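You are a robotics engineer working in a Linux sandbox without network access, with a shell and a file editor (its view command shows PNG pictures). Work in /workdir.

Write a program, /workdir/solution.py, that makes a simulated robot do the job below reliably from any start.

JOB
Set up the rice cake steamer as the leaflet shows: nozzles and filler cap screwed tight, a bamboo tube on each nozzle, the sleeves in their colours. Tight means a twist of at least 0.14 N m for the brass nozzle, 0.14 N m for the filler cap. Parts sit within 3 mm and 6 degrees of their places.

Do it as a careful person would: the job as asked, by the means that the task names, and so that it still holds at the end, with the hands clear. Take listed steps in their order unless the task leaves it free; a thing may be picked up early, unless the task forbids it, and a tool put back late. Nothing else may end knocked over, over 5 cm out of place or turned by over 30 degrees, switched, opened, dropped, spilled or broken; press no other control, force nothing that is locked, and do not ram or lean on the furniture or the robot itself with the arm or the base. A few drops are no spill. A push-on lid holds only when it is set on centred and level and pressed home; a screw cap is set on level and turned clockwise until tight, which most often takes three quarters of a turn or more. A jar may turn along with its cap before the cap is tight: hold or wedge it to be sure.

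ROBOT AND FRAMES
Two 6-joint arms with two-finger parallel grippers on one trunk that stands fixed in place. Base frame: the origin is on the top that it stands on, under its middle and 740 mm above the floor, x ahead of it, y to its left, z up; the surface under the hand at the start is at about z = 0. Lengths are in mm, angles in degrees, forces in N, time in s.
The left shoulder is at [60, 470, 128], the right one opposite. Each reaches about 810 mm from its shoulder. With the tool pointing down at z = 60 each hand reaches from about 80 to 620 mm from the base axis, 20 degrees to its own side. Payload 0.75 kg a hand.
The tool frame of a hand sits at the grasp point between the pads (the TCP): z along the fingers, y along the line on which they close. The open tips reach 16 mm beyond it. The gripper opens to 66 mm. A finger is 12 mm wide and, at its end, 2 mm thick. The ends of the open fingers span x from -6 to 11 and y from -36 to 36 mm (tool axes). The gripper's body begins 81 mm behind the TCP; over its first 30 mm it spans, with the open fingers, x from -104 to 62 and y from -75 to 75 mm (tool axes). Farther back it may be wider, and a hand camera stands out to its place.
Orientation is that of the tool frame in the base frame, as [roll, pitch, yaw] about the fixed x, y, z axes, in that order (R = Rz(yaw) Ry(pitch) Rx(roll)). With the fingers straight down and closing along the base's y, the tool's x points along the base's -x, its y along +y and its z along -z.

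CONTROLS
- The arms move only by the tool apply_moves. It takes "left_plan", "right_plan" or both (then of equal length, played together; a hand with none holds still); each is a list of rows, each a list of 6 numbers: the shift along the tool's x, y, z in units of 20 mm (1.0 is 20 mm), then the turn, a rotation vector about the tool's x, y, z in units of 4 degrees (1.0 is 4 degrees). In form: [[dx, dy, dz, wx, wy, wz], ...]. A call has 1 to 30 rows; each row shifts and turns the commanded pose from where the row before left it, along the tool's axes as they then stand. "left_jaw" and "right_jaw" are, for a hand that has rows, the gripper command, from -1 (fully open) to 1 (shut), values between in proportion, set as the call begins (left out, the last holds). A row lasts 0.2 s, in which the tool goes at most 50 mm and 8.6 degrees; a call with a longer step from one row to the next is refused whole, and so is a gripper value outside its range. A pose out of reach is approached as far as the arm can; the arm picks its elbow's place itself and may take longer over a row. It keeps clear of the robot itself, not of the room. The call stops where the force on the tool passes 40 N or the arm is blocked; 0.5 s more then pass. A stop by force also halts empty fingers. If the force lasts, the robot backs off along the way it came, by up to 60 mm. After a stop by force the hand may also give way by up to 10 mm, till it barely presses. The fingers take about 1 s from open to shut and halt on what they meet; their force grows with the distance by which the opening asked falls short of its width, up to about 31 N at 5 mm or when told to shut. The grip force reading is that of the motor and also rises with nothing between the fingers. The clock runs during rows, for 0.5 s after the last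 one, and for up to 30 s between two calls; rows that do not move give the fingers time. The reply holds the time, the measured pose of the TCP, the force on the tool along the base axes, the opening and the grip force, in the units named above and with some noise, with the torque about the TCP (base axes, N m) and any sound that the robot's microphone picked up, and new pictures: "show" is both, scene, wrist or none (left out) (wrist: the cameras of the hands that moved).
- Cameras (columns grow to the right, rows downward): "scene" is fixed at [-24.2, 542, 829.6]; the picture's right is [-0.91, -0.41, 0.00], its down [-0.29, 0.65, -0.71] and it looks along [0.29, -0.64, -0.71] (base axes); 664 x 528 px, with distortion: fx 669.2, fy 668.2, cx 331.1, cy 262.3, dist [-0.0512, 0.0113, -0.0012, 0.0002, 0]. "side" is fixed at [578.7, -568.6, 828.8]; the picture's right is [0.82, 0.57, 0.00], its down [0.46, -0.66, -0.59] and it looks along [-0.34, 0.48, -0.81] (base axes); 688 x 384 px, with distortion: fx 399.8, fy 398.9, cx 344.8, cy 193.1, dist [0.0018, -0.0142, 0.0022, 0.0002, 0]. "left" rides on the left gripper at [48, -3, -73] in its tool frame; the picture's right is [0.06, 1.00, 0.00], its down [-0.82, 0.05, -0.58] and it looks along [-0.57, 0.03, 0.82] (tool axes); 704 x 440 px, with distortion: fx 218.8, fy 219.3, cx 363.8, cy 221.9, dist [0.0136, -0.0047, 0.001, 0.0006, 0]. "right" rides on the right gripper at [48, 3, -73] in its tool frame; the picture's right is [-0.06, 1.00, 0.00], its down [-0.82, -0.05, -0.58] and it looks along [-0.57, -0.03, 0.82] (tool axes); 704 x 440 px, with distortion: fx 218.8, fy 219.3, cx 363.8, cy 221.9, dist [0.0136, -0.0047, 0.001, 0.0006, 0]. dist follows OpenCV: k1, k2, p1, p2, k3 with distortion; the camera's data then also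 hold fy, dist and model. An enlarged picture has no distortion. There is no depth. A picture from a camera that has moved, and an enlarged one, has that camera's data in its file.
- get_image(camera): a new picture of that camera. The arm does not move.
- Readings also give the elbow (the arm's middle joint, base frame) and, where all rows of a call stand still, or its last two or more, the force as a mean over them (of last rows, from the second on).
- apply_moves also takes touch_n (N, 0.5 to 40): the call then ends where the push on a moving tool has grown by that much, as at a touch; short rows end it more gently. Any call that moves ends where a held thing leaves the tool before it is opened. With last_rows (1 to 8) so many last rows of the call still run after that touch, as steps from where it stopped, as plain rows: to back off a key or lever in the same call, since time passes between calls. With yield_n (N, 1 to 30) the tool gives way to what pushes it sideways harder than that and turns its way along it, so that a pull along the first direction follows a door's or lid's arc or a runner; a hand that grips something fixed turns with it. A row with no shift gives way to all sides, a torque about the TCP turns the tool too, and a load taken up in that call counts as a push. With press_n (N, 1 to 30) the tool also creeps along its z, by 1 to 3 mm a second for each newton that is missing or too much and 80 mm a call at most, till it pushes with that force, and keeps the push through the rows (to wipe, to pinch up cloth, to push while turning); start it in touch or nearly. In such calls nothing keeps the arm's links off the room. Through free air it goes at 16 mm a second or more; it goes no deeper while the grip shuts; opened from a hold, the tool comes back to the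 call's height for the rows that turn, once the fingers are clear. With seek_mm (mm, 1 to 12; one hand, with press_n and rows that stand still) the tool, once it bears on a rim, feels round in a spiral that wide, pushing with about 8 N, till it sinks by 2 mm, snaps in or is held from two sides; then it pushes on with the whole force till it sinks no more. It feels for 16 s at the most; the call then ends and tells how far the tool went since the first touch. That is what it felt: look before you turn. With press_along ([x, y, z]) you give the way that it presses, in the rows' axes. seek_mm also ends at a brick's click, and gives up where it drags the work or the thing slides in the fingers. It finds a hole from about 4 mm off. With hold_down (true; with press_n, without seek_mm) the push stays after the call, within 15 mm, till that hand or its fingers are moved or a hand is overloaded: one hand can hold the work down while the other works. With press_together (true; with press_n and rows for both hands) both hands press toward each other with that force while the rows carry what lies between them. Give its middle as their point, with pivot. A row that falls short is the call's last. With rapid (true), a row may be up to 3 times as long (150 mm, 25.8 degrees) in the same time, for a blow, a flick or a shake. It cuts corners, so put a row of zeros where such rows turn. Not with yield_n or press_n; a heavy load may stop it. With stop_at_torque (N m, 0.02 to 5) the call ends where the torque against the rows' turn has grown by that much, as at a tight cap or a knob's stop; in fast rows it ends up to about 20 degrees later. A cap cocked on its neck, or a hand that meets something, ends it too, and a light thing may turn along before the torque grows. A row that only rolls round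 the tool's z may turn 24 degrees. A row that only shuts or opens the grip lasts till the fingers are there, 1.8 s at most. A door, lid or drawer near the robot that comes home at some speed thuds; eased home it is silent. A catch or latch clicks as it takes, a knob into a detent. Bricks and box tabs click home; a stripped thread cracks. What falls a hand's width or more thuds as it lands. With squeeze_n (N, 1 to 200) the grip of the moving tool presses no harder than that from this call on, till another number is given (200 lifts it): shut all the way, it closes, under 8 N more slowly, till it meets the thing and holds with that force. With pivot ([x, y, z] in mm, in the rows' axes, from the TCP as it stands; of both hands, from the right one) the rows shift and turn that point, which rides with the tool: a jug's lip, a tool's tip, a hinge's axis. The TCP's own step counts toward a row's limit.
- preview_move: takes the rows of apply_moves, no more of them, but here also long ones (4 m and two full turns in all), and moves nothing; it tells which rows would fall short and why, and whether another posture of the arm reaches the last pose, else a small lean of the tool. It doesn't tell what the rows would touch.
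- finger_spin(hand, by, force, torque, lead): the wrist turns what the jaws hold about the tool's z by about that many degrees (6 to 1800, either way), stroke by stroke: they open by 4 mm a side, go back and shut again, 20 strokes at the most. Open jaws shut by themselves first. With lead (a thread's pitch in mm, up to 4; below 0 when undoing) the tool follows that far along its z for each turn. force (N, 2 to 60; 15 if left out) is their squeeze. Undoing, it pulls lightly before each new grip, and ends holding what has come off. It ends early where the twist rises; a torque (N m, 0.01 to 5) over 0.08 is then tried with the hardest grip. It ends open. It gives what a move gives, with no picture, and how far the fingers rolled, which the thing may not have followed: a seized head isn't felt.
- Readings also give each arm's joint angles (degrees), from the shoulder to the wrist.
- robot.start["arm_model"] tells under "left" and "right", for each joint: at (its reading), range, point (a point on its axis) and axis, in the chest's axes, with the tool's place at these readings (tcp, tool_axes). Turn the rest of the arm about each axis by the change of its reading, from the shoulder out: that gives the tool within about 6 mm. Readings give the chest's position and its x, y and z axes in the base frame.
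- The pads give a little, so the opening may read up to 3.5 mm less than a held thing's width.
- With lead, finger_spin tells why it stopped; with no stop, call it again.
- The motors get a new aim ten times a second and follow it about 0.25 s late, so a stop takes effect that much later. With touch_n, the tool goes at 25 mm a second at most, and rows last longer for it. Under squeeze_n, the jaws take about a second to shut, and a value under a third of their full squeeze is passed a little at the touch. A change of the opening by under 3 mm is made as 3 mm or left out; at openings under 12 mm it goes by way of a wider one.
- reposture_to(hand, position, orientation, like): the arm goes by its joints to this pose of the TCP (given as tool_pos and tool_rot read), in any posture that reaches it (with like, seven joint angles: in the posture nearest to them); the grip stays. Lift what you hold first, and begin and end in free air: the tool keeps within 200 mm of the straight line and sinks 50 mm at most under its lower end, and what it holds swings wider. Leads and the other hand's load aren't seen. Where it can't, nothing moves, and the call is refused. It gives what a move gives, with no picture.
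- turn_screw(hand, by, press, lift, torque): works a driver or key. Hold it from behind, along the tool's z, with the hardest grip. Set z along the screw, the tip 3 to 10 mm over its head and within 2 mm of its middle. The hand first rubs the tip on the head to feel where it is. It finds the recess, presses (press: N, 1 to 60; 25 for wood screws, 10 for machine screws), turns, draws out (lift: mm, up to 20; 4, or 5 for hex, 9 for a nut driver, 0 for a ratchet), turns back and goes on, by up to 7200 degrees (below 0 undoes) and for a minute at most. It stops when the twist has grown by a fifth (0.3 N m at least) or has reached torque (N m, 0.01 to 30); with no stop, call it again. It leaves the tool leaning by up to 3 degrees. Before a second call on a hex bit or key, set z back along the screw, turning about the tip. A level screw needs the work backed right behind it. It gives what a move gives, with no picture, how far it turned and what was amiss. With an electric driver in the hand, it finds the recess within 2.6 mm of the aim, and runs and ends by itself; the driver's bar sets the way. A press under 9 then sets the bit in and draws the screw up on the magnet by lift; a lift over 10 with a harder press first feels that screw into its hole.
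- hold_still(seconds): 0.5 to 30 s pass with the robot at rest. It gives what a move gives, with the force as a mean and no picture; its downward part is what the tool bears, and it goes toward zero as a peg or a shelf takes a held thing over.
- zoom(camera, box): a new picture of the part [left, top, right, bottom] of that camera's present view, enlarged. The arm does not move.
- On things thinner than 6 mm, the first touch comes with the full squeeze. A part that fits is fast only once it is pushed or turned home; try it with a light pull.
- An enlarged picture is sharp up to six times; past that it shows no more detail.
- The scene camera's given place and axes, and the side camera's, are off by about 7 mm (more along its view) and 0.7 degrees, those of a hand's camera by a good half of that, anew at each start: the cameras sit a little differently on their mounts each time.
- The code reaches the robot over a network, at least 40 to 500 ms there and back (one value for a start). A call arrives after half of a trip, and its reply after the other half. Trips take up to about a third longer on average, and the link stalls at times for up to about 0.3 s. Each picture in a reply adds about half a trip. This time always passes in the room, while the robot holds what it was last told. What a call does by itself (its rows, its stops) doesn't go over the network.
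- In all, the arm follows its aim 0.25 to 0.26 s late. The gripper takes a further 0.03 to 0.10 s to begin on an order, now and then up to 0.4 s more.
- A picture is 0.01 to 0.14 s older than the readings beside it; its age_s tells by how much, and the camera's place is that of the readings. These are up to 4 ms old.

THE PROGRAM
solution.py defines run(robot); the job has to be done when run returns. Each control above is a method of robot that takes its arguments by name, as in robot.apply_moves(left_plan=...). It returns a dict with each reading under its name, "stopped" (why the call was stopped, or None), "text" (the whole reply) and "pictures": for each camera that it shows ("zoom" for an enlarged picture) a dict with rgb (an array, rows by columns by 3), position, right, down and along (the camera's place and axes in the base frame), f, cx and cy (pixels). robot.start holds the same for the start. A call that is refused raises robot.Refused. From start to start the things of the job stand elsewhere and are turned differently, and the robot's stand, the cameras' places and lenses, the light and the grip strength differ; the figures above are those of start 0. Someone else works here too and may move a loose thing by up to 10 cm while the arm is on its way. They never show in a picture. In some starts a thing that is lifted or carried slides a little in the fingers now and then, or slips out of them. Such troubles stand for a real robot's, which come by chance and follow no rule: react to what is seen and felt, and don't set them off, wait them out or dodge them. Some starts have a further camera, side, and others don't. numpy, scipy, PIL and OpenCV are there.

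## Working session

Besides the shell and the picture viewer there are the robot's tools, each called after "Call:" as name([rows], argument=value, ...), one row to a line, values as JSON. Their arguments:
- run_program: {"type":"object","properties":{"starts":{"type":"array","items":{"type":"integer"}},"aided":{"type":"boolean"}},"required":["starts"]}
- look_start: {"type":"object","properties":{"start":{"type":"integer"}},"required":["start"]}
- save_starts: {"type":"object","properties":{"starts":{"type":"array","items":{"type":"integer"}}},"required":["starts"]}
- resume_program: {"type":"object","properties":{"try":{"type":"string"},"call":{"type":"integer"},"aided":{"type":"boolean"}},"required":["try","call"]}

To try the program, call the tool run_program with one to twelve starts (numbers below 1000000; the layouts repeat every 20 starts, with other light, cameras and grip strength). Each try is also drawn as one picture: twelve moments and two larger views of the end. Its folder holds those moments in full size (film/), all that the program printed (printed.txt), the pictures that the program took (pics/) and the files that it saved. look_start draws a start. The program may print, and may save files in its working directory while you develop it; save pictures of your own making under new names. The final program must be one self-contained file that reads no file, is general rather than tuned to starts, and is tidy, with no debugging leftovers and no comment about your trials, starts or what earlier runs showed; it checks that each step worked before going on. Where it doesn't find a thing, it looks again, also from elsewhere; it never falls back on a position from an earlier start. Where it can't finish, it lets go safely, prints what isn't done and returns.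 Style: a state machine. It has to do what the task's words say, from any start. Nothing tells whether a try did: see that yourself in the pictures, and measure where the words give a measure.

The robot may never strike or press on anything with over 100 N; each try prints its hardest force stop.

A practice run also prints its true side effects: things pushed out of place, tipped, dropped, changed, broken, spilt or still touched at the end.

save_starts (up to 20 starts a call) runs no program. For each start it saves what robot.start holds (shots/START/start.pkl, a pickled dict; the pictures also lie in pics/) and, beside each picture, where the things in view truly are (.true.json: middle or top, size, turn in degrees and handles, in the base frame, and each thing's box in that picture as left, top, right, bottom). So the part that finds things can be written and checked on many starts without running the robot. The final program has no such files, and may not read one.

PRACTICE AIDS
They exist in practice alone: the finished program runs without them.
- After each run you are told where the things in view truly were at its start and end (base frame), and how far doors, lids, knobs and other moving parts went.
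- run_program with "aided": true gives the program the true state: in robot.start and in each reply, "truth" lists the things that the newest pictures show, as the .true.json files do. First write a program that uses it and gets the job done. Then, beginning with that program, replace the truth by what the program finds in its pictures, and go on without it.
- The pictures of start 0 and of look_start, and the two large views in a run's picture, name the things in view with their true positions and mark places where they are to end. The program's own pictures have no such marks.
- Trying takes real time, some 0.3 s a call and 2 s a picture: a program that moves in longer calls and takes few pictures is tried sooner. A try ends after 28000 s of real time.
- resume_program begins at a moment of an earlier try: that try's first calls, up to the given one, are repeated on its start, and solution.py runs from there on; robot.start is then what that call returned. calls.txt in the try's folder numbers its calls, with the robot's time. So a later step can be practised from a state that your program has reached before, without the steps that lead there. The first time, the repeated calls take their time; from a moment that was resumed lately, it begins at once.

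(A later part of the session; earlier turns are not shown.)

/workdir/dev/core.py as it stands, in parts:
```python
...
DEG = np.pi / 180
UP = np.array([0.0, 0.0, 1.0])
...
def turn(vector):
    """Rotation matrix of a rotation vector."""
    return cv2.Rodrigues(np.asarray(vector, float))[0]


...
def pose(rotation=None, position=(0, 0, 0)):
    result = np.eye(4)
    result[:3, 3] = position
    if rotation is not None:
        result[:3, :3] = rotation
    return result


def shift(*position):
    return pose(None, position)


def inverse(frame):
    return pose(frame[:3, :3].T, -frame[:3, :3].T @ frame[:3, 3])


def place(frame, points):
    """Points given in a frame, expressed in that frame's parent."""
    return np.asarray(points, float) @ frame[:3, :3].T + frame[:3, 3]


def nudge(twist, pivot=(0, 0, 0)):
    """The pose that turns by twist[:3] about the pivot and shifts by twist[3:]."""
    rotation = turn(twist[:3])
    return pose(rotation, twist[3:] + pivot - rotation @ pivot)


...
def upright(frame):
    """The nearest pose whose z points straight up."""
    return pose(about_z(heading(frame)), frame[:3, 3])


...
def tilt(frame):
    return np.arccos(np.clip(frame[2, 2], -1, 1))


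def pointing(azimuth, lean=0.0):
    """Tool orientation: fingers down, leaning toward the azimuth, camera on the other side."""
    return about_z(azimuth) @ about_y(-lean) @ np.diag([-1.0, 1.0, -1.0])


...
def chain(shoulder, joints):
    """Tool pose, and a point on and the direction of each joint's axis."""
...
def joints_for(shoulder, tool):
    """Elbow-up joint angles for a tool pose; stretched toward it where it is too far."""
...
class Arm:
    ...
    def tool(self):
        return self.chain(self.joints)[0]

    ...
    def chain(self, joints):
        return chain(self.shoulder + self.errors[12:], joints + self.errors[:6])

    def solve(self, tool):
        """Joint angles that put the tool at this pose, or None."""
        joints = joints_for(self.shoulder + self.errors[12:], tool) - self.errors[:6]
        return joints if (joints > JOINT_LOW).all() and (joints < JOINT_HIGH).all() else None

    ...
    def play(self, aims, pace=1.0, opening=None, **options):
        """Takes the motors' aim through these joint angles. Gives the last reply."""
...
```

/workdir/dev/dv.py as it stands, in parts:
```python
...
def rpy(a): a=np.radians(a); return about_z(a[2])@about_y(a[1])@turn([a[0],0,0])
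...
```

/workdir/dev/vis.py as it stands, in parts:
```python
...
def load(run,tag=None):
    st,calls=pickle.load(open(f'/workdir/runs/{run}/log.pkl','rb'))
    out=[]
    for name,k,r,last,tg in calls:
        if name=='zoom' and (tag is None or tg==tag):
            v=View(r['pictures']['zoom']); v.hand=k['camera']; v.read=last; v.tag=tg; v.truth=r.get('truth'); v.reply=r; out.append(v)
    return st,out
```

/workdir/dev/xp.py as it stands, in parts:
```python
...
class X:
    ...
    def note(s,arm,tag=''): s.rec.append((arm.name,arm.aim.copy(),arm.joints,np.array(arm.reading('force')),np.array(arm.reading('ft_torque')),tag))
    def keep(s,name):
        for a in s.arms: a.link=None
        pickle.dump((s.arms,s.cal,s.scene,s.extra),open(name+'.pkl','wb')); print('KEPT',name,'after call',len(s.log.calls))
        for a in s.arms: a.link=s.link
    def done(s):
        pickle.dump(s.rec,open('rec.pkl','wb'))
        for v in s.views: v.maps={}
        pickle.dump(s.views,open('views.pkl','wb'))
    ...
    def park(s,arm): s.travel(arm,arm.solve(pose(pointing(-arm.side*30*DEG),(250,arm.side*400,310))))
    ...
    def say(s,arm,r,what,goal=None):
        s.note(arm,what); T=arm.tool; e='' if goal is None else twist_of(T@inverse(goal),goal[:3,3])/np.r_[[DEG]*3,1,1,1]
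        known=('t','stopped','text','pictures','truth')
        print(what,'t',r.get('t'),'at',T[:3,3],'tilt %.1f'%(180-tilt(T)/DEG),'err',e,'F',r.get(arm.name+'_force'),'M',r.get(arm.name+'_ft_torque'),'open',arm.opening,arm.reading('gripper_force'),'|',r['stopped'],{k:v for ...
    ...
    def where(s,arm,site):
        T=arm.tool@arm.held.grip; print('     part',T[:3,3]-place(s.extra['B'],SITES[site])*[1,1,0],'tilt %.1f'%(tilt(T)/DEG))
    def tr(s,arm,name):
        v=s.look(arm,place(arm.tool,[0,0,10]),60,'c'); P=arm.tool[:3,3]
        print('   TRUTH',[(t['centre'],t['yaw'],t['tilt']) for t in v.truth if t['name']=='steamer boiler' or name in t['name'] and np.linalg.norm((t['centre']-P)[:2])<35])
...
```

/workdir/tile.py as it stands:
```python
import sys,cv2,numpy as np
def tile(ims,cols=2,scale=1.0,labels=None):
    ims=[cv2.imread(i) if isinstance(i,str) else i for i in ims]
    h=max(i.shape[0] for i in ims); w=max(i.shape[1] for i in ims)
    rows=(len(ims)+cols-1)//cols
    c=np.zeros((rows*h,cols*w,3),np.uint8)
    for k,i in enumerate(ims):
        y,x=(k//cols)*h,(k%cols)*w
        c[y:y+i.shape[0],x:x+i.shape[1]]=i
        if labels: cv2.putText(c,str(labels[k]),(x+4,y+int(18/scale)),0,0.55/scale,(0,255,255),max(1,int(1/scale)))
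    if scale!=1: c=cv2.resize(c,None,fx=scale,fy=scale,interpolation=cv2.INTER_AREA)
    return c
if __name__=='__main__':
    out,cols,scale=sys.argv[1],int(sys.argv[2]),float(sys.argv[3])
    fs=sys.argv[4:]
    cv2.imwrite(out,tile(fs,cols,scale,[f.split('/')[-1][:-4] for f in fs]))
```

```bash
cd /workdir && cut -c1-200 runs/013_start3/printed.txt | head -30; cat > dev/t1.py <<'E'
from dv import *
rec=pickle.load(open('/workdir/runs/013_start3/rec.pkl','rb'))
sh=np.array([60,-470,128.])
for n,aim,q,F,M,tag in rec:
    T,P,A=chain(sh,q); J=np.c_[np.cross(A,T[:3,3]-P)/1000,A]; tau=J@np.r_[F,M]
    print(tag.ljust(6),(aim-q)/DEG,tau)
E
cd dev && python3 t1.py
```

```text
z118 t 458.4 at [253.49 -58.4  202.11] tilt 23.5 err [-0.21  0.22 -0.03 -0.96 -0.79 -1.18] F [1.8, 2.1, 3.7] M [-0.24, 0.19, 0.04] open 29.8 27.6 | None {"right joints allow a turn about the tool's z 
     part [ -1.28  -1.11 116.82] tilt 0.3
[-0.17  0.03  0.73  0.27 -0.89 -0.02]
z115 t 459.3 at [253.37 -57.58 201.59] tilt 23.7 err [-0.03  0.15 -0.02 -1.07  0.03  1.3 ] F [0.1, 0.4, 3.3] M [-0.29, 0.17, 0.03] open 29.8 27.9 | None {"right joints allow a turn about the tool's z 
     part [ -1.29  -0.01 116.3 ] tilt 0.1
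[-0.27  0.1   0.91  0.21 -1.22 -0.16]
z113 t 460.1 at [253.81 -56.64 198.56] tilt 24.2 err [ 0.38 -0.2  -0.07 -0.64  0.97  0.27] F [1.1, 1.8, 5.2] M [-0.38, 0.16, 0.02] open 29.8 27.9 | None {"right joints allow a turn about the tool's z 
     part [ -0.33   1.53 113.27] tilt 0.4
[-0.44  0.24  0.67  0.33 -0.68 -0.42]
z111 t 461.0 at [253.99 -57.15 197.37] tilt 24.1 err [ 0.25 -0.24  0.09 -0.45  0.46  1.08] F [-0.2, 1.1, 2.7] M [0.02, 0.06, -0.01] open 29.8 27.9 | None {"right joints allow a turn about the tool's z
     part [ -0.09   0.83 112.08] tilt 0.3
[-0.57  0.41  0.58  0.46 -0.42 -0.47]
z110 t 461.8 at [254.23 -57.97 195.35] tilt 24.0 err [ 0.25  0.06  0.13 -0.22 -0.35  0.06] F [-3.4, -4.5, 2.8] M [0.06, -0.22, -0.04] open 29.8 28.1 | None {"right joints allow a turn about the tool's
     part [ -0.31   0.02 110.06] tilt 0.3
[-0.46  0.59  0.29  0.15 -0.14 -0.14]
z109 t 462.7 at [254.14 -57.97 195.27] tilt 23.9 err [ 0.16  0.09  0.03 -0.3  -0.36  0.97] F [-2.3, -2.3, 5.3] M [-0.14, 0.27, 0.07] open 29.8 28.4 | None {"right joints allow a turn about the tool's 
     part [ -0.44  -0.12 109.97] tilt 0.2
[-0.4   0.76  0.23 -0.06 -0.15 -0.01]
   TRUTH [([247.0, -4.0, 45.0], -92.0, 0), ([259.0, -54.0, 165.0], -115.0, 0)]
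KEPT touch after call 7
open t 464.8 at [254.45 -58.12 192.04] tilt 23.3 err  F [-3.0, -3.1, -0.3] M [0.22, -0.22, -0.03] open 35.6 0.1 | None {"right joints allow a turn about the tool's z of": [180.0, -160.0]}
   TRUTH [([247.0, -4.0, 45.0], -92.0, 0), ([259.0, -54.0, 165.0], -115.0, 0)]
KEPT open after call 10
k0 t 465.8 at [254.45 -58.12 191.94] tilt 23.3 err  F [-1.9, -3.6, -1.2] M [0.31, -0.12, -0.03] open 35.6 0.1 | None {"right joints allow a turn about the tool's z of": [180.0, -160.0]}
k0 t 467.5 at [256.3  -58.93 191.03] tilt 23.2 err  F [-4.2, -3.7, -1.1] M [0.28, -0.26, -0.03] open 35.6 0.1 | None {"right joints allow a turn about the tool's z of": [180.0, -160.0]}
k1 t 469.2 at [256.39 -58.44 189.25] tilt 23.0 err  F [-2.4, -4.0, 1.4] M [-0.17, 0.15, 0.01] open 35.6 0.1 | None {"right joints allow a turn about the tool's z of": [180.0, -160.0]}
k1 t 470.9 at [256.49 -58.34 189.25] tilt 23.0 err  F [-0.8, -1.6, -1.8] M [0.25, -0.08, -0.03] open 35.6 0.1 | None {"right joints allow a turn about the tool's z of": [180.0, -160.0]}
k2 t 472.6 at [256.58 -58.03 189.33] tilt 23.1 err  F [2.3, 3.5, 4.1] M [-0.26, 0.17, 0.01] open 35.6 0.4 | None {"right joints allow a turn about the tool's z of": [180.0, -160.0]}
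k2 t 474.3 at [256.41 -58.55 190.16] tilt 22.9 err  F [-3.4, -7.7, -4.5] M [0.31, -0.07, -0.04] open 35.6 0.0 | None {"right joints allow a turn about the tool's z of": [180.0, -160.0]}
k3 t 476.0 at [256.32 -58.35 190.16] tilt 22.9 err  F [-0.3, 0.9, 2.1] M [-0.25, 0.25, 0.03] open 35.6 0.1 | None {"right joints allow a turn about the tool's z of": [180.0, -160.0]}
z118   [-0.17  0.03  0.73  0.27 -0.89 -0.02] [-0.3  -1.19 -1.7  -0.   -0.5   0.01]
z115   [-0.27  0.1   0.91  0.21 -1.22 -0.16] [ 0.07 -1.15 -1.02  0.08 -0.02  0.  ]
z113   [-0.44  0.24  0.67  0.33 -0.68 -0.42] [-0.09 -1.83 -2.05  0.01 -0.42 -0.  ]
z111   [-0.57  0.41  0.58  0.46 -0.42 -0.47] [ 0.29 -1.17 -1.23  0.21 -0.38  0.04]
z110   [-0.46  0.59  0.29  0.15 -0.14 -0.14] [ 0.5  -1.85  0.01  0.03  0.61 -0.05]
z109   [-0.4   0.76  0.23 -0.06 -0.15 -0.01] [ 0.58 -2.42 -1.1   0.4   0.36  0.03]
open   [-0.43  0.34  0.3   0.15 -0.38 -0.14] [ 0.62 -0.44  0.75  0.11  0.48 -0.03]
k0     [-0.18  0.34  0.29  0.15 -0.36 -0.14] [ 0.06 -0.06  1.05  0.03  0.51  0.02]
k0     [-0.35  0.23  0.28 -0.07 -0.38  0.37] [ 0.99 -0.22  1.23  0.22  0.68 -0.04]
k1     [-0.12  0.23  0.31 -0.06 -0.35  0.17] [ 0.22 -0.74  0.75  0.12  0.95  0.03]
k1     [-0.11 -0.29  0.34 -0.06 -0.36  0.18] [-0.01  0.45  0.83  0.02  0.21  0.03]
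k2     [-0.12 -0.05  0.58 -0.07 -0.25  0.19] [-0.26 -1.31 -2.2   0.02 -0.79  0.03]
k2     [-0.12 -0.03  0.28 -0.03 -0.65  0.15] [-0.14  1.2   3.31 -0.07  1.58  0.05]
k3     [-0.17 -0.05  0.55  0.29 -0.65 -0.03] [ 0.33 -0.59 -0.61  0.24  0.05  0.04]
k3     [-0.15 -0.08  0.55 -0.27 -0.63  0.11] [ 0.06 -1.4  -2.32  0.15 -0.81  0.05]
k4     [-0.15 -0.06  0.3   0.04 -0.24  0.  ] [-0.4  -0.87 -2.5  -0.04 -1.13  0.01]
k4     [-0.17 -0.08  0.32  0.17 -0.63  0.09] [-0.5  -1.05 -1.16 -0.08 -0.19  0.04]
k5     [-0.19 -0.03  0.24  0.16 -0.24  0.33] [ 0.52 -0.38 -0.35  0.29 -0.1   0.02]
k5     [-0.19 -0.04  0.22  0.16 -0.22 -0.16] [-0.04  0.06 -0.    0.04 -0.02  0.01]
```

```bash
cd /workdir && cat > solution.py <<'E'
import sys; sys.path.insert(0,'/workdir/dev')
from xp import *
K=np.array([43,265,227,10,37,10.4])
def run(robot):
    x=X(robot,'/workdir/runs/013_start3/touch.pkl'); L,R=x.arms
    try:
        n=R.held; site=2
        G=pose(upright(R.tool@n.grip)[:3,:3],place(x.extra['B'],SITES[site])*[1,1,0])
        lag=np.array([-.25,0,.42,.1,-.4,0])*DEG
        for f in (4,8,11,14,17,20,23,26,29,29,29,29,29,29,29,29):
            z=(R.tool@n.grip)[2,3]
            goal=shift(0,0,z)@G@inverse(n.grip); q=R.solve(goal); T,P,A=R.chain(q)
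            tau=np.cross(A,G[:3,3]-P)@(-UP*f)/1000
            aim=q+lag+tau/K
            r=R.play([aim]*3,.3); x.say(R,r,'f%d'%f,goal); x.where(R,site); print((R.aim-R.joints)/DEG,tau)
            if f>10: x.tr(R,'tube')
            if r['stopped']: break
        x.keep('pushed')
    finally: x.done()
E
```

```text
(no output)
```

Call:
resume_program(try="013_start3", call=297, aided=true)

```text
start 3: the program ran to its end; ended at 483 s after 26 calls; force stops 1, the hardest at 40 N; side effects: bumbong tube0 is still touched; picture: runs/014_start3/film.png
truly, at the start (base frame, mm): steamer boiler middle [248.0, -5.0, 45.0], turned -92.0 degrees; bamboo tube middle [198.0, -281.0, 59.0], turned -129.0 degrees; red rattan sleeve middle [255.0, -213.0, 24.0], turned -88.0 degrees; bamboo tube middle [257.0, -293.0, 59.0], turned -88.0 degrees; yellow rattan sleeve middle [345.0, -210.0, 24.0], turned -88.0 degrees; bamboo tube middle [347.0, -290.0, 59.0], turned -88.0 degrees; green rattan sleeve middle [56.0, -234.0, 20.0], turned 63.0 degrees; brass nozzle middle [168.0, 209.0, 22.0], turned -95.0 degrees; brass nozzle middle [224.0, 279.0, 22.0], turned -95.0 degrees; brass nozzle middle [277.0, 199.0, 22.0], turned -95.0 degrees; filler cap middle [329.0, 270.0, 14.0], turned -95.0 degrees; rice cake steamer leaflet middle [531.0, 22.0, 133.0], turned -93.0 degrees; bamboo tray middle [256.0, -253.0, 9.0], turned -88.0 degrees; nozzle tray middle [241.0, 243.0, 7.0], turned -95.0 degrees
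truly, at the end (base frame, mm): steamer boiler middle [247.0, -4.0, 45.0], turned -92.0 degrees; bamboo tube middle [257.0, -58.0, 149.0], turned -118.0 degrees; red rattan sleeve middle [255.0, -213.0, 24.0], turned -88.0 degrees; bamboo tube middle [257.0, -293.0, 59.0], turned -88.0 degrees; yellow rattan sleeve middle [345.0, -210.0, 24.0], turned -88.0 degrees; bamboo tube middle [347.0, -290.0, 59.0], turned -88.0 degrees; green rattan sleeve middle [56.0, -234.0, 20.0], turned 63.0 degrees; brass nozzle middle [262.0, 45.0, 99.0], turned 108.0 degrees; brass nozzle middle [299.0, -6.0, 100.0], turned -48.0 degrees; brass nozzle middle [258.0, -55.0, 96.0], turned -5.0 degrees; filler cap middle [199.0, -3.0, 88.0], turned -55.0 degrees; bamboo tray middle [256.0, -253.0, 9.0], turned -88.0 degrees; rice cake steamer leaflet middle [531.0, 22.0, 133.0], turned -93.0 degrees; nozzle tray middle [241.0, 243.0, 7.0], turned -95.0 degrees
9 t 476.9 at [249.03 -68.3  157.1 ] tilt 20.1 err [ -3.77   0.45   1.19  -5.41 -10.69  -8.91] F [0.9, 4.5, 29.4] M [-0.26, 0.09, 0.09] open 29.4 28.6 | None {"right joints allow a turn about the tool's z of": [180.0, -160.0]}
     part [ -6.04 -16.31  71.96] tilt 3.8
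[-0.66  2.72  2.52  0.03  0.39  0.42] [ 0.   13.25 10.78 -0.21  2.34  0.  ]
   TRUTH [([247.0, -4.0, 45.0], -92.0, 0), ([256.0, -59.0, 152.0], -117.0, 5)]
f29 t 478.4 at [249.05 -68.38 152.19] tilt 20.5 err [ -3.52   0.27   1.08  -5.39 -10.77  -5.07] F [-1.1, 0.4, 30.7] M [-0.28, 0.01, 0.07] open 29.4 27.9 | None {"right joints allow a turn about the tool's z of": [180.0, -160.0]}
     part [ -5.75 -16.    67.02] tilt 3.5
[-0.69  3.07  2.73  0.2   0.13  0.19] [ 0.   13.25 10.72 -0.21  2.34  0.  ]
   TRUTH [([247.0, -4.0, 45.0], -92.0, 0), ([257.0, -59.0, 151.0], -118.0, 5)]
f29 t 479.9 at [249.17 -68.67 147.78] tilt 20.6 err [ -3.38   0.32   0.85  -5.27 -11.06  -4.54] F [-1.0, 0.5, 31.5] M [-0.29, 0.0, 0.08] open 29.4 28.2 | None {"right joints allow a turn about the tool's z of": [180.0, -160.0]}
     part [ -5.73 -16.1   62.6 ] tilt 3.4
[-0.65  3.19  2.64  0.18  0.18 -0.03] [ 0.   13.25 10.68 -0.21  2.34  0.  ]
   TRUTH [([247.0, -4.0, 45.0], -92.0, 0), ([257.0, -59.0, 151.0], -118.0, 5)]
f29 t 481.3 at [249.32 -68.35 146.15] tilt 20.9 err [ -3.1    0.22   0.77  -5.12 -10.74  -1.75] F [-0.9, -1.1, 36.0] M [-0.38, 0.15, 0.17] open 29.4 27.9 | None {"right joints allow a turn about the tool's z of": [180.0, -160.0]}
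     part [ -5.43 -15.35  60.95] tilt 3.1
[-0.65  3.44  2.8   0.2   0.08 -0.14] [ 0.   13.25 10.65 -0.21  2.34  0.  ]
   TRUTH [([247.0, -4.0, 45.0], -92.0, 0), ([257.0, -59.0, 150.0], -118.0, 5)]
f29 t 482.8 at [249.6  -68.34 145.84] tilt 21.0 err [ -3.01   0.19   0.78  -4.84 -10.73  -0.41] F [-0.3, -0.8, -0.5] M [0.03, 0.01, -0.01] open 29.4 28.0 | stopped in row 3 (right hand): the force on the tool passed its limit at 40 N (the readings are from after the stop); the commanded pose is now the measured one {"right joints allow a turn about the tool's z of": [180.0, -160.0], 'stops so far': '1, the hardest at 40 N', 'stopped in row 3 (right hand)': 'the force on the tool passed its limit at 40 N (the readings are from after the stop); the commanded pose is now the measured one'}
     part [ -5.11 -15.2   60.63] tilt 3.0
[0. 0. 0. 0. 0. 0.] [ 0.   13.25 10.63 -0.21  2.34  0.  ]
   TRUTH [([247.0, -4.0, 45.0], -92.0, 0), ([257.0, -58.0, 149.0], -118.0, 4)]
KEPT pushed after call 26
```

```bash
cd /workdir && sed 's/| None.*//' runs/014_start3/printed.txt | cut -c1-200 | head -48;  python3 tile.py v/b.png 4 0.55 runs/014_start3/pics/*_zoom.png
```

```text
f4 t 464.2 at [253.98 -57.77 195.69] tilt 23.9 err [ 0.1  -0.09  0.   -0.46 -0.16 -0.  ] F [0.0, -0.8, 4.7] M [0.32, 0.07, -0.01] open 29.8 27.6 
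     part [ -0.33  -0.01 110.4 ] tilt 0.1
[-0.32  0.53  0.6  -0.    0.3  -0.08] [ 0.    1.83  1.51 -0.03  0.32  0.  ]
f8 t 465.4 at [253.41 -58.81 194.84] tilt 23.5 err [-0.27  0.05 -0.01 -1.04 -1.19 -0.85] F [0.5, 3.0, 8.4] M [0.36, -0.01, 0.0] open 29.8 28.2 
     part [ -1.11  -1.6  109.54] tilt 0.3
[-0.35  0.9   0.95 -0.11  0.46 -0.15] [ 0.    3.65  3.02 -0.06  0.65  0.  ]
f11 t 466.7 at [252.95 -59.12 193.89] tilt 23.3 err [-0.56 -0.13  0.06 -1.5  -1.51 -0.95] F [1.8, 3.1, 12.3] M [0.46, -0.06, -0.03] open 29.8 28.3 
     part [ -1.3   -2.34 108.6 ] tilt 0.6
[-0.52  1.19  1.28  0.13  0.63 -0.33] [ 0.    5.02  4.15 -0.08  0.89  0.  ]
   TRUTH [([247.0, -4.0, 45.0], -92.0, 0), ([258.0, -56.0, 163.0], -115.0, 1)]
f14 t 468.2 at [252.06 -60.97 191.75] tilt 22.7 err [-1.12  0.09  0.25 -2.38 -3.36 -2.14] F [0.9, 4.5, 16.3] M [0.26, 0.0, 0.01] open 29.8 28.5 
     part [ -2.52  -5.03 106.47] tilt 1.1
[-0.5   1.49  1.49 -0.03  0.46 -0.12] [ 0.    6.39  5.28 -0.11  1.13  0.  ]
   TRUTH [([247.0, -4.0, 45.0], -92.0, 0), ([257.0, -57.0, 161.0], -115.0, 2)]
f17 t 469.6 at [251.56 -62.63 187.83] tilt 22.1 err [-1.71  0.22  0.31 -2.88 -5.01 -3.93] F [0.0, 3.2, 18.8] M [0.08, 0.12, -0.02] open 29.4 28.2 
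     part [ -3.21  -7.56 102.56] tilt 1.7
[-0.51  1.72  1.67 -0.02  0.42 -0.11] [ 0.    7.77  6.41 -0.13  1.37  0.  ]
   TRUTH [([247.0, -4.0, 45.0], -92.0, 0), ([257.0, -58.0, 158.0], -115.0, 4)]
f20 t 471.1 at [251.04 -63.99 182.51] tilt 21.4 err [-2.37  0.48  0.42 -3.4  -6.37 -5.35] F [1.3, 3.6, 23.8] M [-0.44, 0.12, 0.02] open 29.4 27.8 
     part [-4.11 -9.9  97.27] tilt 2.4
[-0.5   1.84  2.08 -0.11  0.14 -0.03] [ 0.    9.14  7.53 -0.15  1.61  0.  ]
   TRUTH [([247.0, -4.0, 45.0], -92.0, 0), ([257.0, -59.0, 153.0], -115.0, 5)]
f23 t 472.5 at [250.9  -63.87 179.89] tilt 21.6 err [-2.25  0.25  0.76 -3.55 -6.26 -2.67] F [-1.0, -1.0, 24.3] M [0.0, 0.03, 0.02] open 29.4 27.7 
     part [-3.9  -9.61 94.64] tilt 2.3
[-0.54  2.33  2.58 -0.2   0.3   0.28] [ 0.   10.51  8.63 -0.17  1.86  0.  ]
   TRUTH [([247.0, -4.0, 45.0], -92.0, 0), ([257.0, -59.0, 152.0], -116.0, 5)]
f26 t 474.0 at [249.61 -64.69 175.07] tilt 21.5 err [-2.59 -0.12  0.98 -4.83 -7.08 -4.87] F [1.9, 5.8, 27.9] M [-0.22, 0.08, 0.08] open 29.4 27.9 
     part [ -4.63 -10.93  89.84] tilt 2.6
[-0.85  2.69  2.39  0.24  0.93  0.06] [ 0.   11.88  9.75 -0.19  2.1   0.  ]
   TRUTH [([247.0, -4.0, 45.0], -92.0, 0), ([256.0, -59.0, 152.0], -117.0, 6)]
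f29 t 475.5 at [249.25 -66.78 165.87] tilt 20.3 err [-3.63  0.28  1.4  -5.2  -9.17 -9.26] F [2.1, 5.6, 27.4] M [-0.24, 0.13, 0.08] open 29.4 28.5 
     part [ -5.56 -14.57  80.72] tilt 3.6
[-0.73  2.57  2.62  0.01  0.65  0.63] [ 0.   13.25 10.84 -0.22  2.34  0.  ]
   TRUTH [([247.0, -4.0, 45.0], -92.0, 0), ([256.0, -59.0, 152.0], -117.0, 6)]
f29 t 476.9 at [249.03 -68.3  157.1 ] tilt 20.1 err [ -3.77   0.45   1.19  -5.41 -10.69  -8.91] F [0.9, 4.5, 29.4] M [-0.26, 0.09, 0.09] open 29.4 28.6 
     part [ -6.04 -16.31  71.96] tilt 3.8
[-0.66  2.72  2.52  0.03  0.39  0.42] [ 0.   13.25 10.78 -0.21  2.34  0.  ]
   TRUTH [([247.0, -4.0, 45.0], -92.0, 0), ([256.0, -59.0, 152.0], -117.0, 5)]
f29 t 478.4 at [249.05 -68.38 152.19] tilt 20.5 err [ -3.52   0.27   1.08  -5.39 -10.77  -5.07] F [-1.1, 0.4, 30.7] M [-0.28, 0.01, 0.07] open 29.4 27.9 
     part [ -5.75 -16.    67.02] tilt 3.5
[-0.69  3.07  2.73  0.2   0.13  0.19] [ 0.   13.25 10.72 -0.21  2.34  0.  ]
   TRUTH [([247.0, -4.0, 45.0], -92.0, 0), ([257.0, -59.0, 151.0], -118.0, 5)]
f29 t 479.9 at [249.17 -68.67 147.78] tilt 20.6 err [ -3.38   0.32   0.85  -5.27 -11.06  -4.54] F [-1.0, 0.5, 31.5] M [-0.29, 0.0, 0.08] open 29.4 28.2 
     part [ -5.73 -16.1   62.6 ] tilt 3.4
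[-0.65  3.19  2.64  0.18  0.18 -0.03] [ 0.   13.25 10.68 -0.21  2.34  0.  ]
   TRUTH [([247.0, -4.0, 45.0], -92.0, 0), ([257.0, -59.0, 151.0], -118.0, 5)]
f29 t 481.3 at [249.32 -68.35 146.15] tilt 20.9 err [ -3.1    0.22   0.77  -5.12 -10.74  -1.75] F [-0.9, -1.1, 36.0] M [-0.38, 0.15, 0.17] open 29.4 27.9 
     part [ -5.43 -15.35  60.95] tilt 3.1
```

View /workdir/v/b.png

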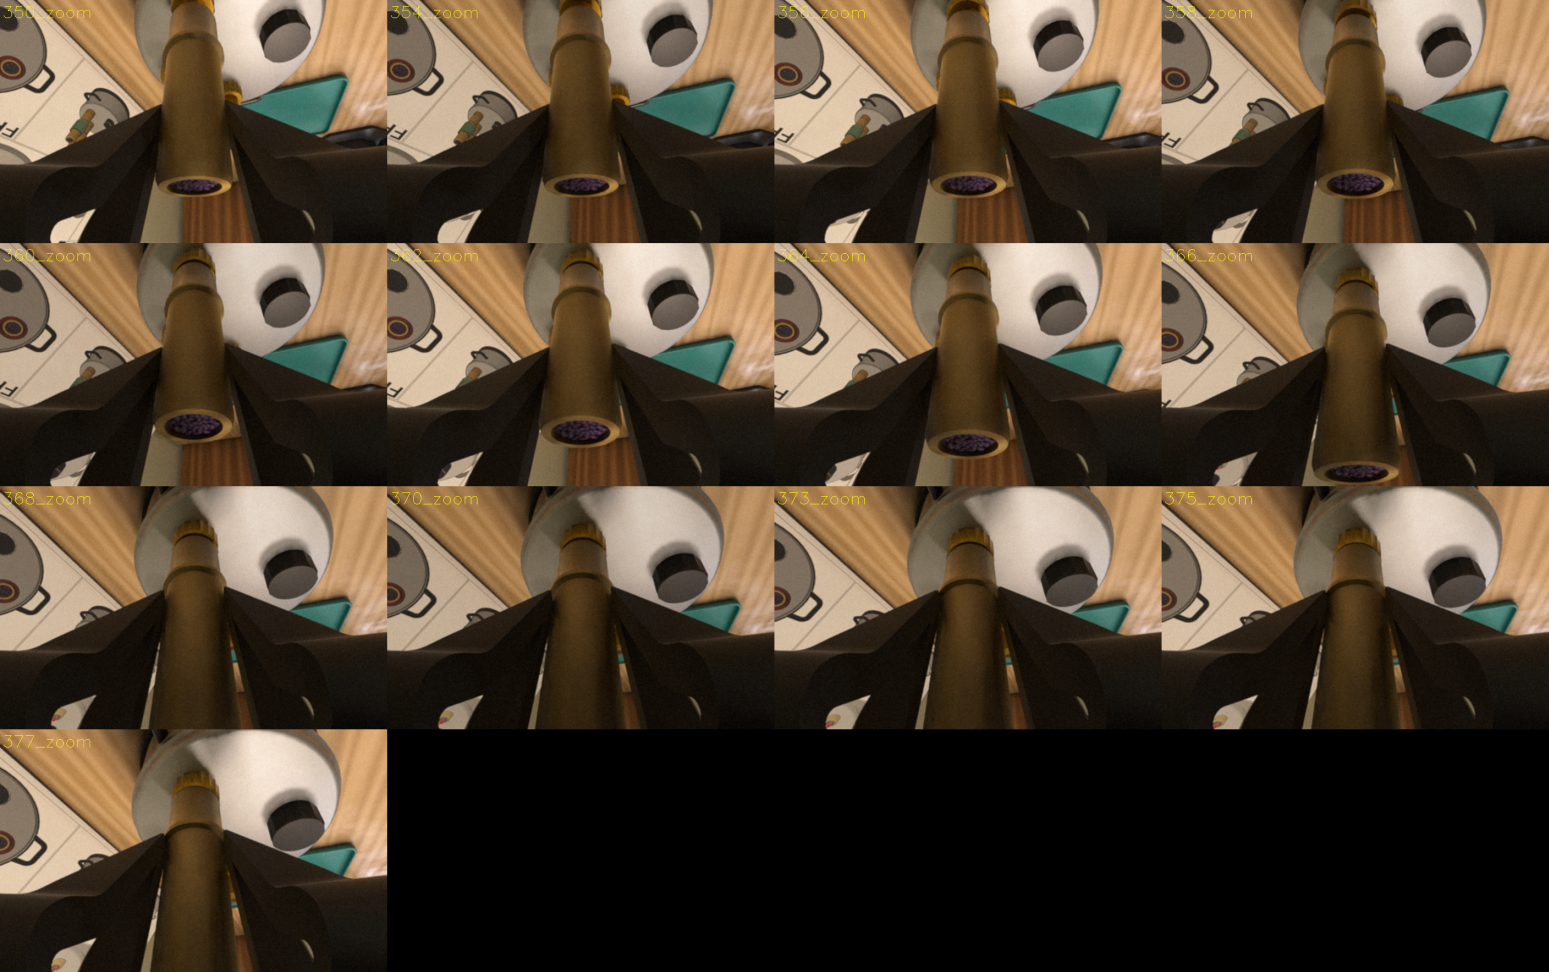

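```bash
cd /workdir && cat > dev/t1.py <<'E'
from dv import *
rec=pickle.load(open('/workdir/runs/014_start3/rec.pkl','rb'))[:-1]+pickle.load(open('/workdir/runs/013_start3/rec.pkl','rb'))
sh=np.array([60,-470,128.]); D=[];Tau=[]
for n,aim,q,F,M,tag in rec:
    T,P,A=chain(sh,q); J=np.c_[np.cross(A,T[:3,3]-P)/1000,A]; tau=J@np.r_[F,M]
    if tag[0]=='f': print(tag.ljust(6),(aim-q)/DEG,tau)
    D.append((aim-q)/DEG); Tau.append(tau)
D=np.array(D);Tau=np.array(Tau)
for k in range(6):
    p=np.polyfit(-Tau[:,k],D[:,k],1); print(k,'K Nm/rad',57.3/p[0],'offset',p[1],'res',np.std(np.polyval(p,-Tau[:,k])-D[:,k]))
E
cd dev && python3 t1.py
```

```text
f4     [-0.32  0.53  0.6  -0.    0.3  -0.08] [-0.17 -2.47 -1.9   0.2  -0.53  0.08]
f8     [-0.35  0.9   0.95 -0.11  0.46 -0.15] [ 0.37 -3.98 -4.19  0.41 -1.56  0.05]
f11    [-0.52  1.19  1.28  0.13  0.63 -0.33] [-0.18 -5.83 -5.94  0.26 -2.13  0.07]
f14    [-0.5   1.49  1.49 -0.03  0.46 -0.12] [ 0.5  -7.38 -7.43  0.51 -2.38  0.03]
f17    [-0.51  1.72  1.67 -0.02  0.42 -0.11] [ 0.6  -8.39 -7.78  0.59 -2.06  0.08]
f20    [-0.5   1.84  2.08 -0.11  0.14 -0.03] [  0.18 -10.13  -9.36   0.25  -2.13  -0.03]
f23    [-0.54  2.33  2.58 -0.2   0.3   0.28] [  0.24 -11.1   -8.77   0.36  -1.67  -0.01]
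f26    [-0.85  2.69  2.39  0.24  0.93  0.06] [  0.4  -12.09 -11.65   0.36  -3.07  -0.07]
f29    [-0.73  2.57  2.62  0.01  0.65  0.63] [  0.29 -11.83 -11.31   0.36  -2.89  -0.06]
f29    [-0.66  2.72  2.52  0.03  0.39  0.42] [  0.58 -12.79 -11.63   0.42  -2.74  -0.08]
f29    [-0.69  3.07  2.73  0.2   0.13  0.19] [  0.59 -13.55 -10.92   0.33  -2.04  -0.1 ]
f29    [-0.65  3.19  2.64  0.18  0.18 -0.03] [  0.58 -13.89 -11.22   0.31  -2.13  -0.11]
f29    [-0.65  3.44  2.8   0.2   0.08 -0.14] [  0.33 -15.81 -12.35   0.28  -2.11  -0.15]
0 K Nm/rad 177.9644211552627 offset -0.31394666826567136 res 0.1803494519808906
1 K Nm/rad 262.1238816493412 offset -0.03994955427067958 res 0.19041362232189618
2 K Nm/rad 301.80475861891296 offset 0.34423102882597234 res 0.23842546883459037
3 K Nm/rad 314.35067836975463 offset 0.11290135686336326 res 0.15793547156079726
4 K Nm/rad 189.44084636434616 offset -0.36720657311326343 res 0.3177406065981085
5 K Nm/rad 54.22767394616716 offset 0.013390019171049422 res 0.22782609272155938
```

```bash
cd /workdir && for d in runs/004* runs/005* runs/006* runs/007*; do echo $d $(tail -1 $d/calls.txt) $(grep -c zoom $d/calls.txt) $(stat -c %y $d/printed.txt | cut -c12-19); done; cat dev/lag.py
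```

```text
runs/004_start10 94 128.7 s zoom 38 03:29:30
runs/005_start17 112 147.6 s zoom 56 03:32:06
runs/005_start3 112 125.5 s zoom 56 03:32:08
runs/005_start6 112 144.0 s zoom 56 03:32:08
runs/005_start9 112 147.9 s zoom 56 03:32:08
runs/006_start3 26 31.2 s zoom 10 04:14:56
runs/007_start3 34 54.2 s zoom 14 04:27:02
import sys; sys.path.insert(0,'/workdir/dev')
from base import *; from kin import *
np.set_printoptions(precision=2,suppress=True,linewidth=200)
for run in ['005_start3','005_start9','005_start17','005_start6']:
    st,calls=pickle.load(open(f'/workdir/runs/{run}/log.pkl','rb'))
    for h in('left','right'):
        S=shoulder(h); p,R=np.array(st[h+'_tool_pos']),rpy(st[h+'_tool_rot']); rows=[]
        for name,k,r,_,_ in calls:
            if name!='apply_moves' or h+'_plan' not in k: continue
            qs=[ik(S,p,R)]
            for row in k[h+'_plan']:
                p=p+R@np.array(row[:3])*20; R=R@rotv(np.radians(np.array(row[3:])*4)); qs.append(ik(S,p,R))
            if r['stopped']: print('stopped'); break
            q=ik(S,np.array(r[h+'_tool_pos']),rpy(r[h+'_tool_rot']))
            P,Rt,pts,ax=chain(S,q)
            rows.append((np.degrees(qs[-1]-q),np.degrees(qs[-1]-qs[-2]),[np.cross(pts[3]-pts[j],[0,0,-1])@ax[j] if j<3 else np.cross(P-pts[j],[0,0,-1])@ax[j] for j in range(6)]))
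        lag,v,g=map(np.array,zip(*rows))
        print(run,h)
        for j in range(6):
            m=abs(v[:,j])>.7
            A=np.c_[np.sign(v[m,j]),np.ones(m.sum()),g[m,j]/300*(j in(1,2,4)),v[m,j]]
            x=np.linalg.lstsq(A,lag[m,j],rcond=None)[0]; print('  j',j,'n',m.sum(),'band,const,grav,vel',x,'rms %.3f'%np.std(A@x-lag[m,j]))
print(r['text'])
```

```bash
cd /workdir/dev && python3 lag.py | cut -c1-150
```

```text
005_start3 left
  j 0 n 28 band,const,grav,vel [ 0.03  0.11  0.   -0.03] rms 0.255
  j 1 n 26 band,const,grav,vel [ 0.41  0.54 -0.34  0.02] rms 0.213
  j 2 n 25 band,const,grav,vel [ 0.58 -8.82  8.44 -0.  ] rms 0.260
  j 3 n 24 band,const,grav,vel [-0.14 -0.12  0.    0.06] rms 0.286
  j 4 n 26 band,const,grav,vel [ 0.32  0.27  0.24 -0.  ] rms 0.201
  j 5 n 26 band,const,grav,vel [ 0.36  0.11  0.   -0.04] rms 0.309
005_start3 right
  j 0 n 24 band,const,grav,vel [ 0.16 -0.02  0.   -0.02] rms 0.270
  j 1 n 23 band,const,grav,vel [ 0.64  1.18 -0.98  0.01] rms 0.226
  j 2 n 24 band,const,grav,vel [  0.51  15.53 -16.     0.01] rms 0.398
  j 3 n 22 band,const,grav,vel [0.26 0.16 0.   0.  ] rms 0.284
  j 4 n 25 band,const,grav,vel [ 0.3  -0.02  0.72  0.02] rms 0.282
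  j 5 n 26 band,const,grav,vel [ 0.33  0.02  0.   -0.02] rms 0.295
005_start9 left
  j 0 n 25 band,const,grav,vel [-0.01 -0.16  0.    0.01] rms 0.150
  j 1 n 23 band,const,grav,vel [ 0.42  1.44 -1.28  0.07] rms 0.127
  j 2 n 23 band,const,grav,vel [ 0.25 -4.01  3.82  0.05] rms 0.195
  j 3 n 24 band,const,grav,vel [0.11 0.07 0.   0.03] rms 0.174
  j 4 n 23 band,const,grav,vel [0.27 0.04 0.06 0.01] rms 0.185
  j 5 n 27 band,const,grav,vel [ 0.1  -0.19  0.    0.02] rms 0.219
005_start9 right
  j 0 n 21 band,const,grav,vel [-0.17  0.24  0.    0.03] rms 0.216
  j 1 n 20 band,const,grav,vel [ 0.13  0.71 -0.57  0.07] rms 0.232
  j 2 n 24 band,const,grav,vel [ 0.48  6.49 -6.87  0.01] rms 0.238
  j 3 n 22 band,const,grav,vel [-0.2  -0.11  0.    0.11] rms 0.277
  j 4 n 25 band,const,grav,vel [ 0.4  -0.05  0.69 -0.  ] rms 0.188
  j 5 n 27 band,const,grav,vel [ 0.23  0.27  0.   -0.  ] rms 0.361
005_start17 left
  j 0 n 24 band,const,grav,vel [-0.13 -0.12  0.    0.06] rms 0.524
  j 1 n 26 band,const,grav,vel [ 0.36  1.29 -0.98  0.05] rms 0.222
  j 2 n 27 band,const,grav,vel [ 0.43  5.39 -5.82  0.01] rms 0.258
  j 3 n 23 band,const,grav,vel [0.32 0.13 0.   0.01] rms 0.404
  j 4 n 25 band,const,grav,vel [ 0.23  0.09 -0.78  0.01] rms 0.281
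  j 5 n 25 band,const,grav,vel [-0.1  -0.08  0.    0.06] rms 0.663
005_start17 right
  j 0 n 23 band,const,grav,vel [0.05 0.12 0.   0.  ] rms 0.297
  j 1 n 27 band,const,grav,vel [ 0.4   1.37 -1.17  0.06] rms 0.174
  j 2 n 24 band,const,grav,vel [  0.36  10.3  -10.64   0.04] rms 0.322
  j 3 n 25 band,const,grav,vel [0.06 0.11 0.   0.05] rms 0.357
  j 4 n 23 band,const,grav,vel [ 0.3   0.13 -0.41 -0.  ] rms 0.193
  j 5 n 27 band,const,grav,vel [0.2  0.19 0.   0.01] rms 0.382
005_start6 left
  j 0 n 22 band,const,grav,vel [-0.1 -0.2  0.  -0. ] rms 0.279
  j 1 n 26 band,const,grav,vel [ 0.61  1.29 -1.04  0.01] rms 0.230
  j 2 n 27 band,const,grav,vel [ 0.47  6.04 -6.31  0.  ] rms 0.334
  j 3 n 23 band,const,grav,vel [-0.1   0.13  0.    0.09] rms 0.323
  j 4 n 24 band,const,grav,vel [ 0.23 -0.21  1.12  0.04] rms 0.240
  j 5 n 27 band,const,grav,vel [ 0.06 -0.28  0.    0.01] rms 0.327
005_start6 right
  j 0 n 21 band,const,grav,vel [-0.16  0.02  0.    0.05] rms 0.238
  j 1 n 23 band,const,grav,vel [ 0.54  1.3  -1.11  0.03] rms 0.120
  j 2 n 26 band,const,grav,vel [ 0.49  5.09 -5.5   0.01] rms 0.241
  j 3 n 18 band,const,grav,vel [-0.   -0.01  0.    0.06] rms 0.289
  j 4 n 25 band,const,grav,vel [0.06 0.07 0.01 0.04] rms 0.207
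  j 5 n 26 band,const,grav,vel [0.06 0.15 0.   0.02] rms 0.322
4.34 times; it has an f, cx and cy of its own
```

```bash
cd /workdir/dev && cat > lag2.py <<'E'
from dv import *
from scipy.optimize import least_squares
for run in ['005_start3','005_start9','005_start17','005_start6']:
    st,calls=pickle.load(open(f'/workdir/runs/{run}/log.pkl','rb'))
    for h in('left','right'):
        S=np.array([60,470*(1 if h=='left' else -1),128.]); T0=pose(rpy(st[h+'_tool_rot']),st[h+'_tool_pos']); T=T0; data=[]
        for name,k,r,_,_ in calls:
            if name!='apply_moves' or h+'_plan' not in k: continue
            Ts=[T]
            for row in k[h+'_plan']:
                T=T@pose(turn(np.radians(np.array(row[3:])*4)),np.array(row[:3])*20); Ts.append(T)
            if r['stopped']: print('stopped'); break
            q=joints_for(S,pose(rpy(r[h+'_tool_rot']),r[h+'_tool_pos']))
            v=joints_for(S,Ts[-1])-joints_for(S,Ts[-2])
            P,pts,ax=chain(S,q); g=np.cross(P[:3,3]-P[:3,2]*120-pts,-UP); g=(g*ax).sum(1)/300; g[5]=0
            data.append((T,q,v/DEG,g))
        def res(p):
            D=nudge(np.r_[p[:3]*DEG,p[3:6]],T0[:3,3]); out=[]
            for T,q,v,g in data:
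                lag=(joints_for(S,D@T)-q)/DEG; lag=(lag+180)%360-180
                out.append((lag-p[6:12]*np.sign(v)-p[12:18]*g-p[18:24]*v)*(abs(v)>.5))
            return np.r_[np.ravel(out),p[12:18]*.02]
        s=least_squares(res,np.zeros(24),loss='soft_l1',f_scale=.1); r=res(s.x)[:-6].reshape(-1,6); p=s.x
        C=nudge(np.r_[p[:3]*DEG,p[3:6]],T0[:3,3])@T0
        print(run,h,'D',p[:6],'start rot',st[h+'_tool_rot'],'cmd tilt %.2f'%(180-tilt(C)/DEG)); print('   band',p[6:12],'sag',p[12:18],'vel',p[18:24]*10,'rms',np.sqrt((r**2).sum(0)/(r!=0).sum(0)))
E
python3 lag2.py
```

```text
005_start3 left D [-0.35 -0.45  0.06 -1.5   1.39  2.53] start rot [179.3, -0.6, 179.7] cmd tilt 0.38
   band [-0.05  0.4   0.63 -0.04  0.29  0.23] sag [ 0.   -0.41 -0.07 -0.31  0.57 -0.  ] vel [ 0.22  0.25 -0.23  0.67 -0.02  0.  ] rms [0.22 0.2  0.26 0.18 0.2  0.28]
005_start3 right D [ 1.06 -0.85 -0.07 -0.62 -0.7   9.11] start rot [-179.3, -0.5, -179.8] cmd tilt 0.51
   band [0.05 0.63 0.87 0.08 0.18 0.16] sag [ 0.   -0.53 -0.88 -2.87 -0.02 -0.  ] vel [ 0.42 -0.17 -0.28  0.7   0.43  0.22] rms [0.14 0.2  0.29 0.19 0.19 0.23]
005_start9 left D [-0.78 -0.65 -0.04  0.39  0.13  6.66] start rot [179.3, -0.5, 179.7] cmd tilt 0.17
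   band [-0.04  0.37  0.34  0.08  0.21  0.06] sag [-0.   -0.37 -0.46 -0.39 -1.3  -0.  ] vel [0.52 0.29 0.55 0.86 0.18 0.38] rms [0.13 0.17 0.17 0.13 0.14 0.17]
005_start9 right D [ 0.75 -0.67  0.09 -0.19 -0.4   6.17] start rot [-179.2, -0.6, -179.8] cmd tilt 0.10
   band [0.12 0.38 0.51 0.01 0.29 0.08] sag [ 0.   -0.33 -0.52 -0.66 -0.8  -0.  ] vel [0.18 0.02 0.19 0.85 0.17 0.23] rms [0.19 0.22 0.22 0.14 0.2  0.28]
005_start17 left D [-1.08 -1.01  0.11 -0.83  1.25 10.38] start rot [179.3, -0.5, 179.7] cmd tilt 0.64
   band [ 0.19  0.29  0.42  0.11  0.19 -0.19] sag [-0.   -0.84 -0.57 -0.18 -1.63 -0.  ] vel [0.37 0.56 0.31 0.98 0.34 0.82] rms [0.41 0.21 0.27 0.24 0.21 0.38]
005_start17 right D [ 1.03 -0.93  0.02  0.49 -0.36  8.99] start rot [-179.3, -0.6, -179.7] cmd tilt 0.47
   band [0.11 0.6  0.22 0.07 0.32 0.05] sag [ 0.   -0.57 -0.57 -1.98 -1.98 -0.  ] vel [ 0.24 -0.15  0.77  0.79 -0.07  0.42] rms [0.18 0.2  0.31 0.17 0.18 0.25]
005_start6 left D [-1.17 -0.76 -0.08 -0.07  0.23 11.73] start rot [179.2, -0.5, 179.8] cmd tilt 0.45
   band [0.17 0.63 0.45 0.12 0.07 0.14] sag [-0.   -0.55 -0.67 -2.77  0.95  0.  ] vel [-0.15 -0.11  0.41  0.6   0.68  0.15] rms [0.12 0.23 0.2  0.14 0.16 0.17]
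005_start6 right D [ 0.88 -0.75  0.11 -0.89 -0.88  6.72] start rot [-179.4, -0.5, -179.7] cmd tilt 0.38
   band [0.02 0.53 0.42 0.14 0.1  0.18] sag [-0.   -0.51 -0.5  -2.14 -1.48  0.  ] vel [ 0.44 -0.01  0.48  0.71  0.34  0.19] rms [0.13 0.18 0.21 0.13 0.18 0.18]
```

```bash
cd /workdir && cat > solution.py <<'E'
import sys; sys.path.insert(0,'/workdir/dev')
from xp import *
def run(robot):
    x=X(robot); L,R=x.arms
    try:
        for a in x.arms:
            a.aim=joints_for(a.shoulder,pose(pointing(0),a.tool[:3,3]+UP*7))
        for a in x.arms: x.park(a)
        a=R; sg=np.array([1,-1,-1,1,1,1.])
        for d in [.15]*12+[0]*3+[-.15]*16+[0]*2+[1.5,0,0,-1.5,0,0,3,0,-3,0,.3,.3,.3,.3,.3,.3]:
            a.play([a.aim+sg*d*DEG]); x.note(a,d)
    finally: x.done()
E
```

```text
(no output)
```

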